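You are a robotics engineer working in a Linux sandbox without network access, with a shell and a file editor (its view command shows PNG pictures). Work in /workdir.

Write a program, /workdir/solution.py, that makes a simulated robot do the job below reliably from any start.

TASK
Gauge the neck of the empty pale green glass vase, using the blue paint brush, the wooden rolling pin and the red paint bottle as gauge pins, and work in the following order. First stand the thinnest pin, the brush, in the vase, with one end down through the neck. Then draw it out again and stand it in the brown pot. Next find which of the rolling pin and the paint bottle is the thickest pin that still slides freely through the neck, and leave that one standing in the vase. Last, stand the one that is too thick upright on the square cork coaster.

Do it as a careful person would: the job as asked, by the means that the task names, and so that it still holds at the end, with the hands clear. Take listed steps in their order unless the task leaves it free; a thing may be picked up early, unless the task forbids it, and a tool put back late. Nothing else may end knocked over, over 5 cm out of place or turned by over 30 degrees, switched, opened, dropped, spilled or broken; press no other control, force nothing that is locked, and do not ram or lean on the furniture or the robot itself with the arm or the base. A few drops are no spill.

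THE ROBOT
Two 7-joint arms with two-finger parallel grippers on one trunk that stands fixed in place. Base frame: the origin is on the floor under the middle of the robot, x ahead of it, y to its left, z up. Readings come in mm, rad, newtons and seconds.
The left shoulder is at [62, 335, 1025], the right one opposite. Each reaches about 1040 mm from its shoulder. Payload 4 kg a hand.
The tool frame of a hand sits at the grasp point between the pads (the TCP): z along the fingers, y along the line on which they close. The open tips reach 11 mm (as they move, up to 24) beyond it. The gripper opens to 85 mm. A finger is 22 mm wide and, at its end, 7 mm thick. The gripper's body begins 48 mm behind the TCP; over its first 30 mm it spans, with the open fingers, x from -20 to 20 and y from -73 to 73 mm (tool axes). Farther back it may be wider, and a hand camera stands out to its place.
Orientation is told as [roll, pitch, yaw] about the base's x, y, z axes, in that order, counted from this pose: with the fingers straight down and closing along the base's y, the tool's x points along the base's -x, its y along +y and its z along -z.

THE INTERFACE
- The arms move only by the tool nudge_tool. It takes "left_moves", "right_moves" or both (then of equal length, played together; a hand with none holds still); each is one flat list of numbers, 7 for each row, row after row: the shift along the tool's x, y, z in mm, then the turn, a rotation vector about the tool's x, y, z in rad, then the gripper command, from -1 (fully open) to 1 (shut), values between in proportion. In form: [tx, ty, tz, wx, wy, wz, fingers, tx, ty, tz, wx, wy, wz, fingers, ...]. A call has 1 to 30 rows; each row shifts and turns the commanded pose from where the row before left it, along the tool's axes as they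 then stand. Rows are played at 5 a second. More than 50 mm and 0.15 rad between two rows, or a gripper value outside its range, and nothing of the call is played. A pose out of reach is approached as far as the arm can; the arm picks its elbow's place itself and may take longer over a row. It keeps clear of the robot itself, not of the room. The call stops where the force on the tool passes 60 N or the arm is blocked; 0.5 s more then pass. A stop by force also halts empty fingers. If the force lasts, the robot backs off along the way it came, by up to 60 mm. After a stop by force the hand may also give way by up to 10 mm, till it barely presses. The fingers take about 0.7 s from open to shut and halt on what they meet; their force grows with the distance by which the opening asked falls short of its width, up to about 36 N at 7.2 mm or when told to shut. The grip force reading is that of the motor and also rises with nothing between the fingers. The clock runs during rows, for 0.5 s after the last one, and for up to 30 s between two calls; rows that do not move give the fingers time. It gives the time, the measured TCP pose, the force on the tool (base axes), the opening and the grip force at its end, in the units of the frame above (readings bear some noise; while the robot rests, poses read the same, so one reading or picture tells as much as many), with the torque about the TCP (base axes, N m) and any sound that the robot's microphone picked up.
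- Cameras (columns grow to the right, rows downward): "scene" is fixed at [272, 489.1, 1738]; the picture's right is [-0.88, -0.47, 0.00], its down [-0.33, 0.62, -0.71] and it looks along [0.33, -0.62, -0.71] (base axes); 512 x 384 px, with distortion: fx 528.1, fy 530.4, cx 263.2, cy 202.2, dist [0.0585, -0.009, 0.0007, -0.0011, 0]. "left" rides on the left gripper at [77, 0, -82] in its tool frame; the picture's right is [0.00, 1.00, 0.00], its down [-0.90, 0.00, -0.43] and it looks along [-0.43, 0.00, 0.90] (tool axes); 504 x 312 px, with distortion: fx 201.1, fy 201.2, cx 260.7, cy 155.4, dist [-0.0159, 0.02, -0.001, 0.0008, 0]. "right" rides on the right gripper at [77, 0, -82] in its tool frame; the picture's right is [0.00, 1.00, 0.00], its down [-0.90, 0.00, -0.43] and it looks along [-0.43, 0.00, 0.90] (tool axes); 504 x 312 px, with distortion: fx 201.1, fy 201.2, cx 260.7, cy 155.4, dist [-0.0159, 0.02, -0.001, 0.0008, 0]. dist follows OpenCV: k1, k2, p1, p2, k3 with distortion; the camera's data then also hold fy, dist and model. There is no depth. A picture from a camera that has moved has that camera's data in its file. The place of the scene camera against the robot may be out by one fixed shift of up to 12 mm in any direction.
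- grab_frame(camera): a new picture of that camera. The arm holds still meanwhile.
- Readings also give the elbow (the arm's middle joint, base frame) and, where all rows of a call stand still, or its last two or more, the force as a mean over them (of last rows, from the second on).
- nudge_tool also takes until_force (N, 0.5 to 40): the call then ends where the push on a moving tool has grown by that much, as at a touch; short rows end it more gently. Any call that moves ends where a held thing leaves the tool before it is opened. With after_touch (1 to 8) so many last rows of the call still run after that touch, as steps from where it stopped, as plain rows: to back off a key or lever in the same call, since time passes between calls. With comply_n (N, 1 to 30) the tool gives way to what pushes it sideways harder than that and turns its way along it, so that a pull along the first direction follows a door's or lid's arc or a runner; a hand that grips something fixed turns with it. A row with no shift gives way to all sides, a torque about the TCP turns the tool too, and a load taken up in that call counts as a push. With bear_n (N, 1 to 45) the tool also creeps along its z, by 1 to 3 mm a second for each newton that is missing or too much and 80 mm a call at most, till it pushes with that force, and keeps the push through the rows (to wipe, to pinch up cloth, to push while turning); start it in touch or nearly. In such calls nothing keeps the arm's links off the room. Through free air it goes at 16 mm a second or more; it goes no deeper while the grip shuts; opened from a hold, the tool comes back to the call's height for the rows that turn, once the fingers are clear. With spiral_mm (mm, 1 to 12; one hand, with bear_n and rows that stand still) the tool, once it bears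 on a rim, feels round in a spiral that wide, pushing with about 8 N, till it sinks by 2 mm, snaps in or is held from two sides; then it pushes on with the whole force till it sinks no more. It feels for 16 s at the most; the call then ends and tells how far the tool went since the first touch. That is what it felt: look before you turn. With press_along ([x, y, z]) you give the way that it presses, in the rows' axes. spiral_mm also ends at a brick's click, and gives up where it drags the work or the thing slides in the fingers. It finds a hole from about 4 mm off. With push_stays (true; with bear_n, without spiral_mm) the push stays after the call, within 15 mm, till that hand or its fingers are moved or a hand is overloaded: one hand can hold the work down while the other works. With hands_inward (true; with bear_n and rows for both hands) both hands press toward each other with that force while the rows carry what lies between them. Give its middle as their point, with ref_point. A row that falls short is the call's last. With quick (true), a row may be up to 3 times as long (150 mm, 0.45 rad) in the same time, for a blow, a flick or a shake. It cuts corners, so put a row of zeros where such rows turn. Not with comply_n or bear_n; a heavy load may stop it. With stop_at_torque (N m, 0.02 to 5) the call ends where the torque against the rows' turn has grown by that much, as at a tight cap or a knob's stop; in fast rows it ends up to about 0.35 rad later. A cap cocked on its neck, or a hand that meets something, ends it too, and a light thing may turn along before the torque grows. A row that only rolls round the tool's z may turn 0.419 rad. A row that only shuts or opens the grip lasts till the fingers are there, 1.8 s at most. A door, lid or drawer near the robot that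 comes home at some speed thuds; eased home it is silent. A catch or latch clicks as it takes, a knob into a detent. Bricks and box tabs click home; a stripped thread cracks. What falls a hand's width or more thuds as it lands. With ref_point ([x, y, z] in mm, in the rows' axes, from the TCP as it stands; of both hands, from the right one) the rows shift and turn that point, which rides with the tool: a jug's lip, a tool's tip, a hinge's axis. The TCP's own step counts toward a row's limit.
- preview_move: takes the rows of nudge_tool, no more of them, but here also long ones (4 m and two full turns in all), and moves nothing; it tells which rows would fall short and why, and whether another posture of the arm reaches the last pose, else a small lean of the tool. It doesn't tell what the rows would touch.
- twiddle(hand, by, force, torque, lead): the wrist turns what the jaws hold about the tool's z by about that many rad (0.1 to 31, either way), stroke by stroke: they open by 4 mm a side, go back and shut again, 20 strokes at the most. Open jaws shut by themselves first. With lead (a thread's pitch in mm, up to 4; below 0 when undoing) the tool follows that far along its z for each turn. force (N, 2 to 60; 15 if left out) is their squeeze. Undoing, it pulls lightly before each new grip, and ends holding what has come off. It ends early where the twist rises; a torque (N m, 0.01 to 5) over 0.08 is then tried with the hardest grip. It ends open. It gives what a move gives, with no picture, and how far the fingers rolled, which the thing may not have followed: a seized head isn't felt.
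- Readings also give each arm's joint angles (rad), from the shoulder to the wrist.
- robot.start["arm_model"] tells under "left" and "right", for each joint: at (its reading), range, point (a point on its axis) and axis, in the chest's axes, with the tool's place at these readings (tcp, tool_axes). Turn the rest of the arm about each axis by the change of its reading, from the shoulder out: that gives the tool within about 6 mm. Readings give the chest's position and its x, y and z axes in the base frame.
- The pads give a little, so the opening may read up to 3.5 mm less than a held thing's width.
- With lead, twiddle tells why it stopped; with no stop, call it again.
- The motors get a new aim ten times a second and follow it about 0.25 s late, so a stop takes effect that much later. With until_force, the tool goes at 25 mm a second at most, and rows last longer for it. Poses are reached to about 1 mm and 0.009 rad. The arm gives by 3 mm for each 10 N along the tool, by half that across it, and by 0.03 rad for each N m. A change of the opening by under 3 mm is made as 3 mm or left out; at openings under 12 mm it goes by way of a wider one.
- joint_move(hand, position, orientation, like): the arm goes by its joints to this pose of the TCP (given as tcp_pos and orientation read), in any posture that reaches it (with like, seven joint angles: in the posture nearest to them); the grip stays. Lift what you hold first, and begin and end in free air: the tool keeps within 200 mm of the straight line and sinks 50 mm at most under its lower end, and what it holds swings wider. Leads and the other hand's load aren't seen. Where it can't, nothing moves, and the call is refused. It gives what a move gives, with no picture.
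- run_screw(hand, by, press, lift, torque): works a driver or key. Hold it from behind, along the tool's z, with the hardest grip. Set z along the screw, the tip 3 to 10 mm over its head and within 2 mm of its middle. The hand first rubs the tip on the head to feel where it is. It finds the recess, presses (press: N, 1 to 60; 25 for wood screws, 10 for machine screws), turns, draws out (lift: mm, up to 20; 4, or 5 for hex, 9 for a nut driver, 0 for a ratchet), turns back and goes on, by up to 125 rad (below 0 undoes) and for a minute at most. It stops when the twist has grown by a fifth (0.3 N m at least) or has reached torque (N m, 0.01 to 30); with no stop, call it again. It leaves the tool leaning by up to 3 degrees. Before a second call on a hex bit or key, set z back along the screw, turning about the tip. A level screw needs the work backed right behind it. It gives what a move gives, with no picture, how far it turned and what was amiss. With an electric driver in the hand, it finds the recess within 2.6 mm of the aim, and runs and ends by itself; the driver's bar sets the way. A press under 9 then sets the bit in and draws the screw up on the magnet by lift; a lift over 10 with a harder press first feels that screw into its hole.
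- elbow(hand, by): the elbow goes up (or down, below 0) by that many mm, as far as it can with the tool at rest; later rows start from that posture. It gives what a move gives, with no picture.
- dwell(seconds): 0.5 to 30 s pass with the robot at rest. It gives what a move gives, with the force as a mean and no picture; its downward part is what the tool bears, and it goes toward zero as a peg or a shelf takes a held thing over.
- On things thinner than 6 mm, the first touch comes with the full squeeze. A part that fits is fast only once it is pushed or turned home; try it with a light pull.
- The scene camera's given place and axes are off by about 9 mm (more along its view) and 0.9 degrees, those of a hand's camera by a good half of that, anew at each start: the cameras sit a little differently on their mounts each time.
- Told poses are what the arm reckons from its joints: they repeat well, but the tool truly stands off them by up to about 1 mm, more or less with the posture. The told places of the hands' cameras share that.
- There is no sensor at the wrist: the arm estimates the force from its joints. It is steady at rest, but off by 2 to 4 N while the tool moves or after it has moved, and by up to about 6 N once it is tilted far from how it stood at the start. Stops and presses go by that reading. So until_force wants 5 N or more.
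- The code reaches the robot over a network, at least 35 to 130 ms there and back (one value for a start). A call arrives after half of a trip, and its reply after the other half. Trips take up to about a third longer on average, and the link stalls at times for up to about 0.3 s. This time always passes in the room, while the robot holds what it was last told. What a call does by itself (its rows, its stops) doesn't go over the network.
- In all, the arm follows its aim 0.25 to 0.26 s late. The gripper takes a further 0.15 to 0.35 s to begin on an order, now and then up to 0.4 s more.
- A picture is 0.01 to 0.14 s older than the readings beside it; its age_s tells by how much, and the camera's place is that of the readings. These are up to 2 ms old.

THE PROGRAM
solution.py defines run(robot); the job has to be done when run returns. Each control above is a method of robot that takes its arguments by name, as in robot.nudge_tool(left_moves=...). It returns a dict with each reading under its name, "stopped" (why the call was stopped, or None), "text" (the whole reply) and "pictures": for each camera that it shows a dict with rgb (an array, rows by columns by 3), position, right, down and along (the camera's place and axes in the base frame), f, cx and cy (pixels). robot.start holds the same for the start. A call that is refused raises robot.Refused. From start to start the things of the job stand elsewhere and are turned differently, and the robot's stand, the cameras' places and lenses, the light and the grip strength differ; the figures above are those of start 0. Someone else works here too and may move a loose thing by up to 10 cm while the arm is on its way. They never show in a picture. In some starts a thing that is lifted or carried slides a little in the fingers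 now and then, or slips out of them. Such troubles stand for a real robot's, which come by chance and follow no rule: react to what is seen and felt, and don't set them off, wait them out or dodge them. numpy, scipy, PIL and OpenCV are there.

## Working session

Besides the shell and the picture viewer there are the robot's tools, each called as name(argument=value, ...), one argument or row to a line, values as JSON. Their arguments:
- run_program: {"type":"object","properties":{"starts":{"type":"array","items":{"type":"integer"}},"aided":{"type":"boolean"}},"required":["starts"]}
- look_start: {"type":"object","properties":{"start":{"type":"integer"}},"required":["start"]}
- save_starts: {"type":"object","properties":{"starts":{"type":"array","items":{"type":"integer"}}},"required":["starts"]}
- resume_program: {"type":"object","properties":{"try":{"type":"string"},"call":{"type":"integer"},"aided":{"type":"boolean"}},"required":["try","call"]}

Start 0 reads:
time: 0.0
left_tcp_pos: [367.5, 81.4, 1157.7]
left_orientation: [0.0, 0.0, 0.0]
left_contact_force: [0.0, 0.0, 0.0]
left_ft_torque: [0.0, 0.0, 0.0]
left_grip_width: 85.0
left_finger_force: 0.0
left_joint angles: [0.466, 0.211, -0.279, 1.271, 0.058, 1.667, 2.407]
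left_elbow: [139.8, 295.9, 1437.1]
right_tcp_pos: [327.2, -185.5, 1185.7]
right_orientation: [0.0, 0.0, 0.0]
right_contact_force: [0.0, 0.0, 0.0]
right_ft_torque: [0.0, 0.0, 0.0]
right_grip_width: 85.0
right_finger_force: 0.1
right_joint angles: [0.48, -0.014, -0.01, 1.428, 0.0, 1.73, 2.651]
right_elbow: [57.0, -337.9, 1445.8]
chest position: [-0.1, 0.0, 1024.7]
chest axes: [[1.0, 0.0, 0.0], [0.0, 1.0, 0.0], [0.0, 0.0, 1.0]]
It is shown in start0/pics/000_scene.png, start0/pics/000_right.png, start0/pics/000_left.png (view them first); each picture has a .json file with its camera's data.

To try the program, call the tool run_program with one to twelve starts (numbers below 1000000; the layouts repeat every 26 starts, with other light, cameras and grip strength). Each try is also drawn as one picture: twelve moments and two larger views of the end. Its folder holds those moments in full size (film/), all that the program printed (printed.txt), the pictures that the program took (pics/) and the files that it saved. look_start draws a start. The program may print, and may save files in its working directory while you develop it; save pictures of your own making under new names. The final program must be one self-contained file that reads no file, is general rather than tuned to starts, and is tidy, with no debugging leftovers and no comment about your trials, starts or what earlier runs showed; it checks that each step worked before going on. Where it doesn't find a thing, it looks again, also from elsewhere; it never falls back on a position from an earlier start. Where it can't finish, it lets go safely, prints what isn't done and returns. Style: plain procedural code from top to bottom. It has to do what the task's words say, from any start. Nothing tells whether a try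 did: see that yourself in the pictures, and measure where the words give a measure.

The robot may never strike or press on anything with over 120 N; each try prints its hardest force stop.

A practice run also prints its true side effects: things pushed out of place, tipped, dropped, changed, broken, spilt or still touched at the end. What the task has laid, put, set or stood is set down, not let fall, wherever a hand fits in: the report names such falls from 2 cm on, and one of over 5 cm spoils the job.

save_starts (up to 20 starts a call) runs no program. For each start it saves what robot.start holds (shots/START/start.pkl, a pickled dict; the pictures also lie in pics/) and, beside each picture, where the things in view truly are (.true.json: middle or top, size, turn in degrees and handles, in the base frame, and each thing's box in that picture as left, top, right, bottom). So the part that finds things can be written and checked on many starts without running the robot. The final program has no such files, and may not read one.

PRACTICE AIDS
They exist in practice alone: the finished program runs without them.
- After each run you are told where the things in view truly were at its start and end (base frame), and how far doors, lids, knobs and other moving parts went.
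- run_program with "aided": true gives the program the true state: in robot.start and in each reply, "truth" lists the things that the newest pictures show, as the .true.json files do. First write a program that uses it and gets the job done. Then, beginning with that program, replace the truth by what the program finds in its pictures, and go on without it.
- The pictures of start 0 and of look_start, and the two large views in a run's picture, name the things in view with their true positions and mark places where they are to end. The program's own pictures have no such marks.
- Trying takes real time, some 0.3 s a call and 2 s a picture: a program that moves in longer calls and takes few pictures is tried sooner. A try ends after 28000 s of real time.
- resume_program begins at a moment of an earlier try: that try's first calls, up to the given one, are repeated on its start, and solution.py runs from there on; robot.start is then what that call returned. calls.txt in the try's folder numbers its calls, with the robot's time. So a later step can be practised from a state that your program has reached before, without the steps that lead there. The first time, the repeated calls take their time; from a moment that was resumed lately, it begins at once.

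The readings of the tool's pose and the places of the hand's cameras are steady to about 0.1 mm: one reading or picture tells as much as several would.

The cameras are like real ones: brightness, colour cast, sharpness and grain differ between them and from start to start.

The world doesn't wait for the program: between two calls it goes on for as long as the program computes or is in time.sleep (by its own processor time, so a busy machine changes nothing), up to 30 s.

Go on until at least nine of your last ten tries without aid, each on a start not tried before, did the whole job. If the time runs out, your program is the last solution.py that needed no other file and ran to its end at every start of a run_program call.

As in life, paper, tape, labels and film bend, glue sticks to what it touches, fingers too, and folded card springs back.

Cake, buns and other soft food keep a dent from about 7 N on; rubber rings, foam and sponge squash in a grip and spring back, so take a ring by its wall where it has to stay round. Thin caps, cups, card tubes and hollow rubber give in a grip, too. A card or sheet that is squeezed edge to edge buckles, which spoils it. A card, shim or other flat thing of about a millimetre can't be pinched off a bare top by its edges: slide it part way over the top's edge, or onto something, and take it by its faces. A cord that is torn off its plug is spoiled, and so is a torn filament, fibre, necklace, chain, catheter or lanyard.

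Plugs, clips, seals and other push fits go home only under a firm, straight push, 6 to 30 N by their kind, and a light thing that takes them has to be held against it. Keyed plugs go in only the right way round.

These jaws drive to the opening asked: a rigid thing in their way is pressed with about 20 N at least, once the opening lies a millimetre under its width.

```bash
cd /workdir && ls -laR . | head -50 && cat start0/pics/*.json && nproc && free -g && python3 -c "import sys, numpy, scipy, cv2, PIL; print(sys.version, numpy.__version__, scipy.__version__, cv2.__version__, PIL.__version__)"
```

```text
.:
total 16
drwxr-xr-x  4 agent agent 4096 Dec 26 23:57 .
drwxr-xr-x 22 root  root  4096 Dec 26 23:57 ..
drwxr-xr-x  2 agent agent 4096 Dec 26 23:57 pics
drwxr-xr-x  3 agent agent 4096 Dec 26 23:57 start0

./pics:
total 8
drwxr-xr-x 2 agent agent 4096 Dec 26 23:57 .
drwxr-xr-x 4 agent agent 4096 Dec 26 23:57 ..

./start0:
total 12
drwxr-xr-x 3 agent agent 4096 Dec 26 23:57 .
drwxr-xr-x 4 agent agent 4096 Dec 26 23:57 ..
drwxr-xr-x 2 agent agent 4096 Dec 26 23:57 pics

./start0/pics:
total 752
drwxr-xr-x 2 agent agent   4096 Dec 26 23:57 .
drwxr-xr-x 3 agent agent   4096 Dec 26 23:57 ..
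-rw-r--r-- 1 agent agent    267 Jan  1  1970 000_left.json
-rw-r--r-- 1 agent agent 237796 Jan  1  1970 000_left.png
-rw-r--r-- 1 agent agent    269 Jan  1  1970 000_right.json
-rw-r--r-- 1 agent agent 226622 Jan  1  1970 000_right.png
-rw-r--r-- 1 agent agent    275 Jan  1  1970 000_scene.json
-rw-r--r-- 1 agent agent 278512 Jan  1  1970 000_scene.png
{"position": [290.6, 81.3, 1239.3], "right": [0.002, 1.0, 0.0011], "down": [0.9031, -0.0023, 0.4295], "along": [0.4295, 0.0002, -0.9031], "f": 201.1, "cx": 260.7, "cy": 155.4, "fy": 201.2, "dist": [-0.0159, 0.02, -0.001, 0.0008, 0], "model": "radial", "age_s": 0.022}{"position": [249.9, -185.3, 1266.6], "right": [0.0016, 1.0, 0.0013], "down": [0.9032, -0.002, 0.4292], "along": [0.4292, 0.0005, -0.9032], "f": 201.1, "cx": 260.7, "cy": 155.4, "fy": 201.2, "dist": [-0.0159, 0.02, -0.001, 0.0008, 0], "model": "radial", "age_s": 0.024}{"position": [272.0, 489.1, 1738.0], "right": [-0.8823, -0.4706, 0.0], "down": [-0.3329, 0.6242, -0.7068], "along": [0.3327, -0.6237, -0.7074], "f": 528.1, "cx": 263.2, "cy": 202.2, "fy": 530.4, "dist": [0.0585, -0.009, 0.0007, -0.0011, 0], "model": "radial", "age_s": 0.045}2
               total        used        free      shared  buff/cache   available
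Mem:               3           0           3           0           0           3
Swap:              0           0           0
3.13.15 (main, Aug  5 2026, 12:25:43) [GCC 15.3.0] 2.3.5 1.16.1 4.12.0 12.3.0
```

View /workdir/start0/pics/000_scene.png

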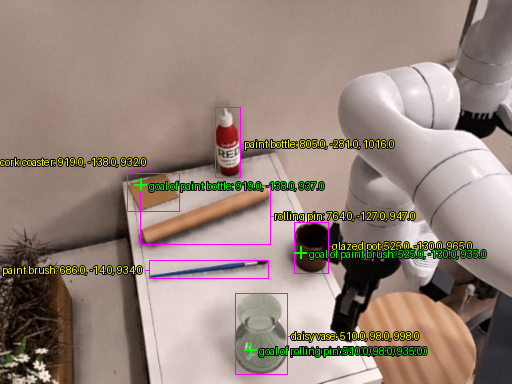

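View /workdir/start0/pics/000_right.png

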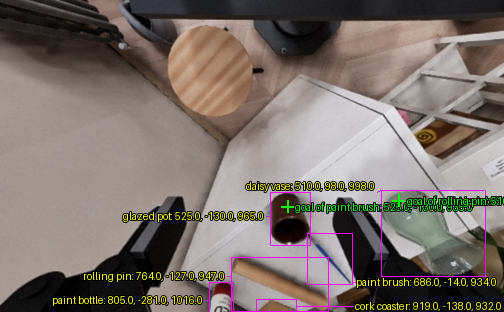

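View /workdir/start0/pics/000_left.png

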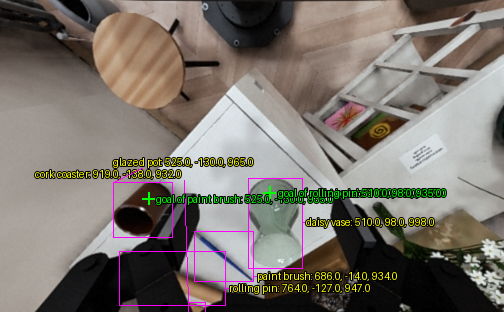

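save_starts(
  starts=[0,1,2,3,4,5,6,7,8,9,10,11,12,13,14,15,16,17,18,19],
)

```text
shots/0: start.pkl, pics/000_scene.true.json, pics/000_right.true.json, pics/000_left.true.json
shots/1: start.pkl, pics/000_scene.true.json, pics/000_right.true.json, pics/000_left.true.json
shots/2: start.pkl, pics/000_scene.true.json, pics/000_right.true.json, pics/000_left.true.json
shots/3: start.pkl, pics/000_scene.true.json, pics/000_right.true.json, pics/000_left.true.json
shots/4: start.pkl, pics/000_scene.true.json, pics/000_right.true.json, pics/000_left.true.json
shots/5: start.pkl, pics/000_scene.true.json, pics/000_right.true.json, pics/000_left.true.json
shots/6: start.pkl, pics/000_scene.true.json, pics/000_right.true.json, pics/000_left.true.json
shots/7: start.pkl, pics/000_scene.true.json, pics/000_right.true.json, pics/000_left.true.json
shots/8: start.pkl, pics/000_scene.true.json, pics/000_right.true.json, pics/000_left.true.json
shots/9: start.pkl, pics/000_scene.true.json, pics/000_right.true.json, pics/000_left.true.json
shots/10: start.pkl, pics/000_scene.true.json, pics/000_right.true.json, pics/000_left.true.json
shots/11: start.pkl, pics/000_scene.true.json, pics/000_right.true.json, pics/000_left.true.json
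shots/12: start.pkl, pics/000_scene.true.json, pics/000_right.true.json, pics/000_left.true.json
shots/13: start.pkl, pics/000_scene.true.json, pics/000_right.true.json, pics/000_left.true.json
shots/14: start.pkl, pics/000_scene.true.json, pics/000_right.true.json, pics/000_left.true.json
shots/15: start.pkl, pics/000_scene.true.json, pics/000_right.true.json, pics/000_left.true.json
shots/16: start.pkl, pics/000_scene.true.json, pics/000_right.true.json, pics/000_left.true.json
shots/17: start.pkl, pics/000_scene.true.json, pics/000_right.true.json, pics/000_left.true.json
shots/18: start.pkl, pics/000_scene.true.json, pics/000_right.true.json, pics/000_left.true.json
shots/19: start.pkl, pics/000_scene.true.json, pics/000_right.true.json, pics/000_left.true.json
```

save_starts(
  starts=[20,21,22,23,24,25,26,27,28,29,30,31,32,33,34,35,36,37,38,39],
)

```text
shots/20: start.pkl, pics/000_scene.true.json, pics/000_right.true.json, pics/000_left.true.json
shots/21: start.pkl, pics/000_scene.true.json, pics/000_right.true.json, pics/000_left.true.json
shots/22: start.pkl, pics/000_scene.true.json, pics/000_right.true.json, pics/000_left.true.json
shots/23: start.pkl, pics/000_scene.true.json, pics/000_right.true.json, pics/000_left.true.json
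shots/24: start.pkl, pics/000_scene.true.json, pics/000_right.true.json, pics/000_left.true.json
start 25: the simulator could not run this start; take another
shots/26: start.pkl, pics/000_scene.true.json, pics/000_right.true.json, pics/000_left.true.json
shots/27: start.pkl, pics/000_scene.true.json, pics/000_right.true.json, pics/000_left.true.json
shots/28: start.pkl, pics/000_scene.true.json, pics/000_right.true.json, pics/000_left.true.json
shots/29: start.pkl, pics/000_scene.true.json, pics/000_right.true.json, pics/000_left.true.json
shots/30: start.pkl, pics/000_scene.true.json, pics/000_right.true.json, pics/000_left.true.json
shots/31: start.pkl, pics/000_scene.true.json, pics/000_right.true.json, pics/000_left.true.json
shots/32: start.pkl, pics/000_scene.true.json, pics/000_right.true.json, pics/000_left.true.json
shots/33: start.pkl, pics/000_scene.true.json, pics/000_right.true.json, pics/000_left.true.json
shots/34: start.pkl, pics/000_scene.true.json, pics/000_right.true.json, pics/000_left.true.json
shots/35: start.pkl, pics/000_scene.true.json, pics/000_right.true.json, pics/000_left.true.json
shots/36: start.pkl, pics/000_scene.true.json, pics/000_right.true.json, pics/000_left.true.json
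shots/37: start.pkl, pics/000_scene.true.json, pics/000_right.true.json, pics/000_left.true.json
shots/38: start.pkl, pics/000_scene.true.json, pics/000_right.true.json, pics/000_left.true.json
shots/39: start.pkl, pics/000_scene.true.json, pics/000_right.true.json, pics/000_left.true.json
```

```bash
cd /workdir && ls shots/0 shots/0/pics && cat shots/0/pics/000_scene.true.json && python3 -c "
import pickle
d=pickle.load(open('shots/0/start.pkl','rb'))
for k,v in d.items():
    if k=='pictures':
        for c,p in v.items(): print(c,{a:(b if a!='rgb' else b.shape) for a,b in p.items()})
    else: print(k,':',v)
"
```

```text
shots/0:
pics
start.pkl

shots/0/pics:
000_left.json
000_left.png
000_left.true.json
000_right.json
000_right.png
000_right.true.json
000_scene.json
000_scene.png
000_scene.true.json
{"time_s": 0.0, "things": [{"name": "paint brush", "centre": [686.0, -14.0, 934.0], "size": [230.0, 8.0, 9.0], "yaw": -143.0, "tilt": 0, "foot_top_z": [929.0, 939.0], "box": [149, 260, 268, 278]}, {"name": "daisy vase", "top": [510.0, 98.0, 935.0], "size": [41.0, 41.0], "yaw": -116.0}, {"name": "pinch pot", "top": [525.0, -130.0, 935.0], "size": [41.0, 41.0], "yaw": 143.0}, {"name": "rolling pin", "centre": [764.0, -127.0, 947.0], "size": [280.0, 34.0, 34.0], "yaw": -124.0, "tilt": 0, "foot_top_z": [930.0, 964.0], "box": [140, 185, 270, 244]}, {"name": "paint bottle", "centre": [805.0, -281.0, 1016.0], "size": [50.0, 50.0, 172.0], "yaw": -137.0, "tilt": 0, "foot_top_z": [930.0, 1102.0], "box": [215, 107, 240, 177]}, {"name": "cork coaster", "centre": [919.0, -138.0, 932.0], "size": [90.0, 90.0, 4.0], "yaw": 57.0, "tilt": 0, "foot_top_z": [930.0, 934.0], "box": [127, 173, 179, 211]}, {"name": "daisy vase", "centre": [510.0, 98.0, 998.0], "size": [88.0, 84.0, 136.0], "yaw":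 -116.0, "tilt": 0, "foot_top_z": [930.0, 1066.0], "box": [235, 293, 287, 374]}, {"name": "glazed pot", "centre": [525.0, -130.0, 965.0], "size": [70.0, 70.0, 70.0], "yaw": 143.0, "tilt": 0, "foot_top_z": [930.0, 1000.0], "box": [294, 222, 328, 273]}]}stopped : None
text : time: 0.0
left_tcp_pos: [367.5, 81.4, 1157.7]
left_orientation: [0.0, 0.0, 0.0]
left_contact_force: [0.0, 0.0, 0.0]
left_ft_torque: [0.0, 0.0, 0.0]
left_grip_width: 85.0
left_finger_force: 0.0
left_joint angles: [0.466, 0.211, -0.279, 1.271, 0.058, 1.667, 2.407]
left_elbow: [139.8, 295.9, 1437.1]
right_tcp_pos: [327.2, -185.5, 1185.7]
right_orientation: [0.0, 0.0, 0.0]
right_contact_force: [0.0, 0.0, 0.0]
right_ft_torque: [0.0, 0.0, 0.0]
right_grip_width: 85.0
right_finger_force: 0.1
right_joint angles: [0.48, -0.014, -0.01, 1.428, 0.0, 1.73, 2.651]
right_elbow: [57.0, -337.9, 1445.8]
chest position: [-0.1, 0.0, 1024.7]
chest axes: [[1.0, 0.0, 0.0], [0.0, 1.0, 0.0], [0.0, 0.0, 1.0]]
time : 0.0
left_tcp_pos : [367.5, 81.4, 1157.7]
left_orientation : [0.0, 0.0, 0.0]
left_contact_force : [0.0, 0.0, 0.0]
left_ft_torque : [0.0, 0.0, 0.0]
left_grip_width : 85.0
left_finger_force : 0.0
left_joint angles : [0.466, 0.211, -0.279, 1.271, 0.058, 1.667, 2.407]
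left_elbow : [139.8, 295.9, 1437.1]
right_tcp_pos : [327.2, -185.5, 1185.7]
right_orientation : [0.0, 0.0, 0.0]
right_contact_force : [0.0, 0.0, 0.0]
right_ft_torque : [0.0, 0.0, 0.0]
right_grip_width : 85.0
right_finger_force : 0.1
right_joint angles : [0.48, -0.014, -0.01, 1.428, 0.0, 1.73, 2.651]
right_elbow : [57.0, -337.9, 1445.8]
chest position : [-0.1, 0.0, 1024.7]
chest axes : [[1.0, 0.0, 0.0], [0.0, 1.0, 0.0], [0.0, 0.0, 1.0]]
scene {'position': array([ 272. ,  489.1, 1738. ]), 'right': array([-0.8823, -0.4706,  0.    ]), 'down': array([-0.3329,  0.6242, -0.7068]), 'along': array([ 0.3327, -0.6237, -0.7074]), 'f': 528.1, 'cx': 263.2, 'cy': 202.2, 'fy': 530.4, 'dist': array([ 0.0585, -0.009 ,  0.0007, -0.0011,  0.    ]), 'model': 'radial', 'age_s': 0.045, 'rgb': (384, 512, 3)}
right {'position': array([ 249.9, -185.3, 1266.6]), 'right': array([0.0016, 1.    , 0.0013]), 'down': array([ 0.9032, -0.002 ,  0.4292]), 'along': array([ 4.292e-01,  5.000e-04, -9.032e-01]), 'f': 201.1, 'cx': 260.7, 'cy': 155.4, 'fy': 201.2, 'dist': array([-0.0159,  0.02  , -0.001 ,  0.0008,  0.    ]), 'model': 'radial', 'age_s': 0.024, 'rgb': (312, 504, 3)}
left {'position': array([ 290.6,   81.3, 1239.3]), 'right': array([0.002 , 1.    , 0.0011]), 'down': array([ 0.9031, -0.0023,  0.4295]), 'along': array([ 4.295e-01,  2.000e-04, -9.031e-01]), 'f': 201.1, 'cx': 260.7, 'cy': 155.4, 'fy': 201.2, 'dist': array([-0.0159,  0.02  , -0.001 ,  0.0008,  0.    ]), 'model': 'radial', 'age_s': 0.022, 'rgb': (312, 504, 3)}
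arm_model : {'left': {'at': [0.4667, 0.21101, -0.27943, 1.27095, 0.05777, 1.66731, 2.40698], 'range': [[-3.05433, 3.05433], [-2.19911, 2.19911], [-3.05433, 3.05433], [0.03491, 2.53073], [-3.05433, 3.05433], [-2.04204, 2.04204], [-3.05433, 3.05433]], 'point': [[60.0, 330.0, -128.4], [62.4, 334.8, 0.0], [104.6, 320.7, 205.7], [139.7, 296.2, 411.8], [289.3, 152.4, 432.3], [367.5, 81.6, 442.5], [367.3, 81.4, 275.0]], 'axis': [[0.0, 0.0, -1.0], [0.45, 0.893, 0.0], [0.187, -0.0942, 0.9778], [0.6733, 0.7371, -0.0577], [0.7386, -0.6672, 0.0965], [0.6703, 0.7421, -0.0003], [-0.0002, -0.0003, -1.0]], 'slides': [False, False, False, False, False, False, False], 'tcp': [367.3, 81.4, 133.0], 'tool_axes': [[-1.0, 0.0, 0.0002], [0.0, 1.0, -0.0003], [-0.0002, -0.0003, -1.0]]}, 'right': {'at': [0.48084, -0.01484, -0.01065, 1.42768, -0.00035, 1.72927, 2.65046], 'range': [[-3.05433, 3.05433], [-2.19911, 2.19911], [-3.05433, 3.05433], [0.03491, 2.53073], [-3.05433, 3.05433], [-2.04204, 2.04204], [-3.05433, 3.05433]], 'point': [[60.0, -330.0, -128.4], [62.5, -334.8, 0.0], [62.7, -341.9, 210.4], [56.9, -337.7, 420.7], [235.4, -234.9, 453.5], [327.5, -185.4, 470.2], [327.4, -185.3, 302.7]], 'axis': [[0.0, 0.0, 1.0], [-0.4625, 0.8866, 0.0], [0.0131, 0.0068, -0.9999], [-0.4718, 0.8817, -0.0002], [-0.8707, -0.466, -0.1573], [-0.4719, 0.8817, 0.0002], [0.0006, 0.0001, 1.0]], 'slides': [False, False, False, False, False, False, False], 'tcp': [327.3, -185.3, 160.6], 'tool_axes': [[-1.0, -0.0003, 0.0006], [-0.0003, 1.0, -0.0001], [-0.0006, -0.0001, -1.0]]}}
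```

```bash
cd /workdir && cat > summ.py <<'E'
import json,pickle,os,glob
import numpy as np
for s in range(40):
    if not os.path.exists(f'shots/{s}/start.pkl'): continue
    d=pickle.load(open(f'shots/{s}/start.pkl','rb'))
    print('==',s,'L',d['left_tcp_pos'],d['left_orientation'],'R',d['right_tcp_pos'],d['right_orientation'],'chest',d['chest position'], 'scene',d['scene']['position'],d['scene']['along'],d['scene']['f'],d['scene']['rgb'].shape,d['left']['f'],d['left']['rgb'].shape)
    T={}
    for c in ['scene','left','right']:
        for t in json.load(open(f'shots/{s}/pics/000_{c}.true.json'))['things']:
            if 'centre' in t: T.setdefault(t['name'],[t,''])[1]+=c[0]
    if s<26:
      for n,(t,c) in sorted(T.items()):
        print('   ',n,t['centre'],t['size'],t['yaw'],t['tilt'],t['foot_top_z'],c)
E
python3 summ.py
```

```text
Traceback (most recent call last):
  File "/workdir/summ.py", line 6, in <module>
    print('==',s,'L',d['left_tcp_pos'],d['left_orientation'],'R',d['right_tcp_pos'],d['right_orientation'],'chest',d['chest position'], 'scene',d['scene']['position'],d['scene']['along'],d['scene']['f'],d['scene']['rgb'].shape,d['left']['f'],d['left']['rgb'].shape)
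                                                                                                                                                ~^^^^^^^^^
KeyError: 'scene'
```

```bash
cd /workdir && mkdir -p dev && cat > dev/mont.py <<'E'
import pickle,os,cv2,numpy as np
ss=[s for s in range(40) if os.path.exists(f'shots/{s}/start.pkl')]
for k in range(0,len(ss),12):
    ims=[]
    for s in ss[k:k+12]:
        d=pickle.load(open(f'shots/{s}/start.pkl','rb'))
        im=cv2.resize(d['scene']['rgb'][:,:,::-1].copy(),(512,384))
        cv2.putText(im,str(s),(5,25),0,0.9,(0,255,255),2)
        ims.append(im)
    while len(ims)<12: ims.append(np.zeros_like(ims[0]))
    cv2.imwrite(f'dev/m{k//12}.png',np.vstack([np.hstack(ims[i:i+4]) for i in (0,4,8)]))
E
python3 dev/mont.py
```

```text
Traceback (most recent call last):
  File "/workdir/dev/mont.py", line 7, in <module>
    im=cv2.resize(d['scene']['rgb'][:,:,::-1].copy(),(512,384))
                  ~^^^^^^^^^
KeyError: 'scene'
```

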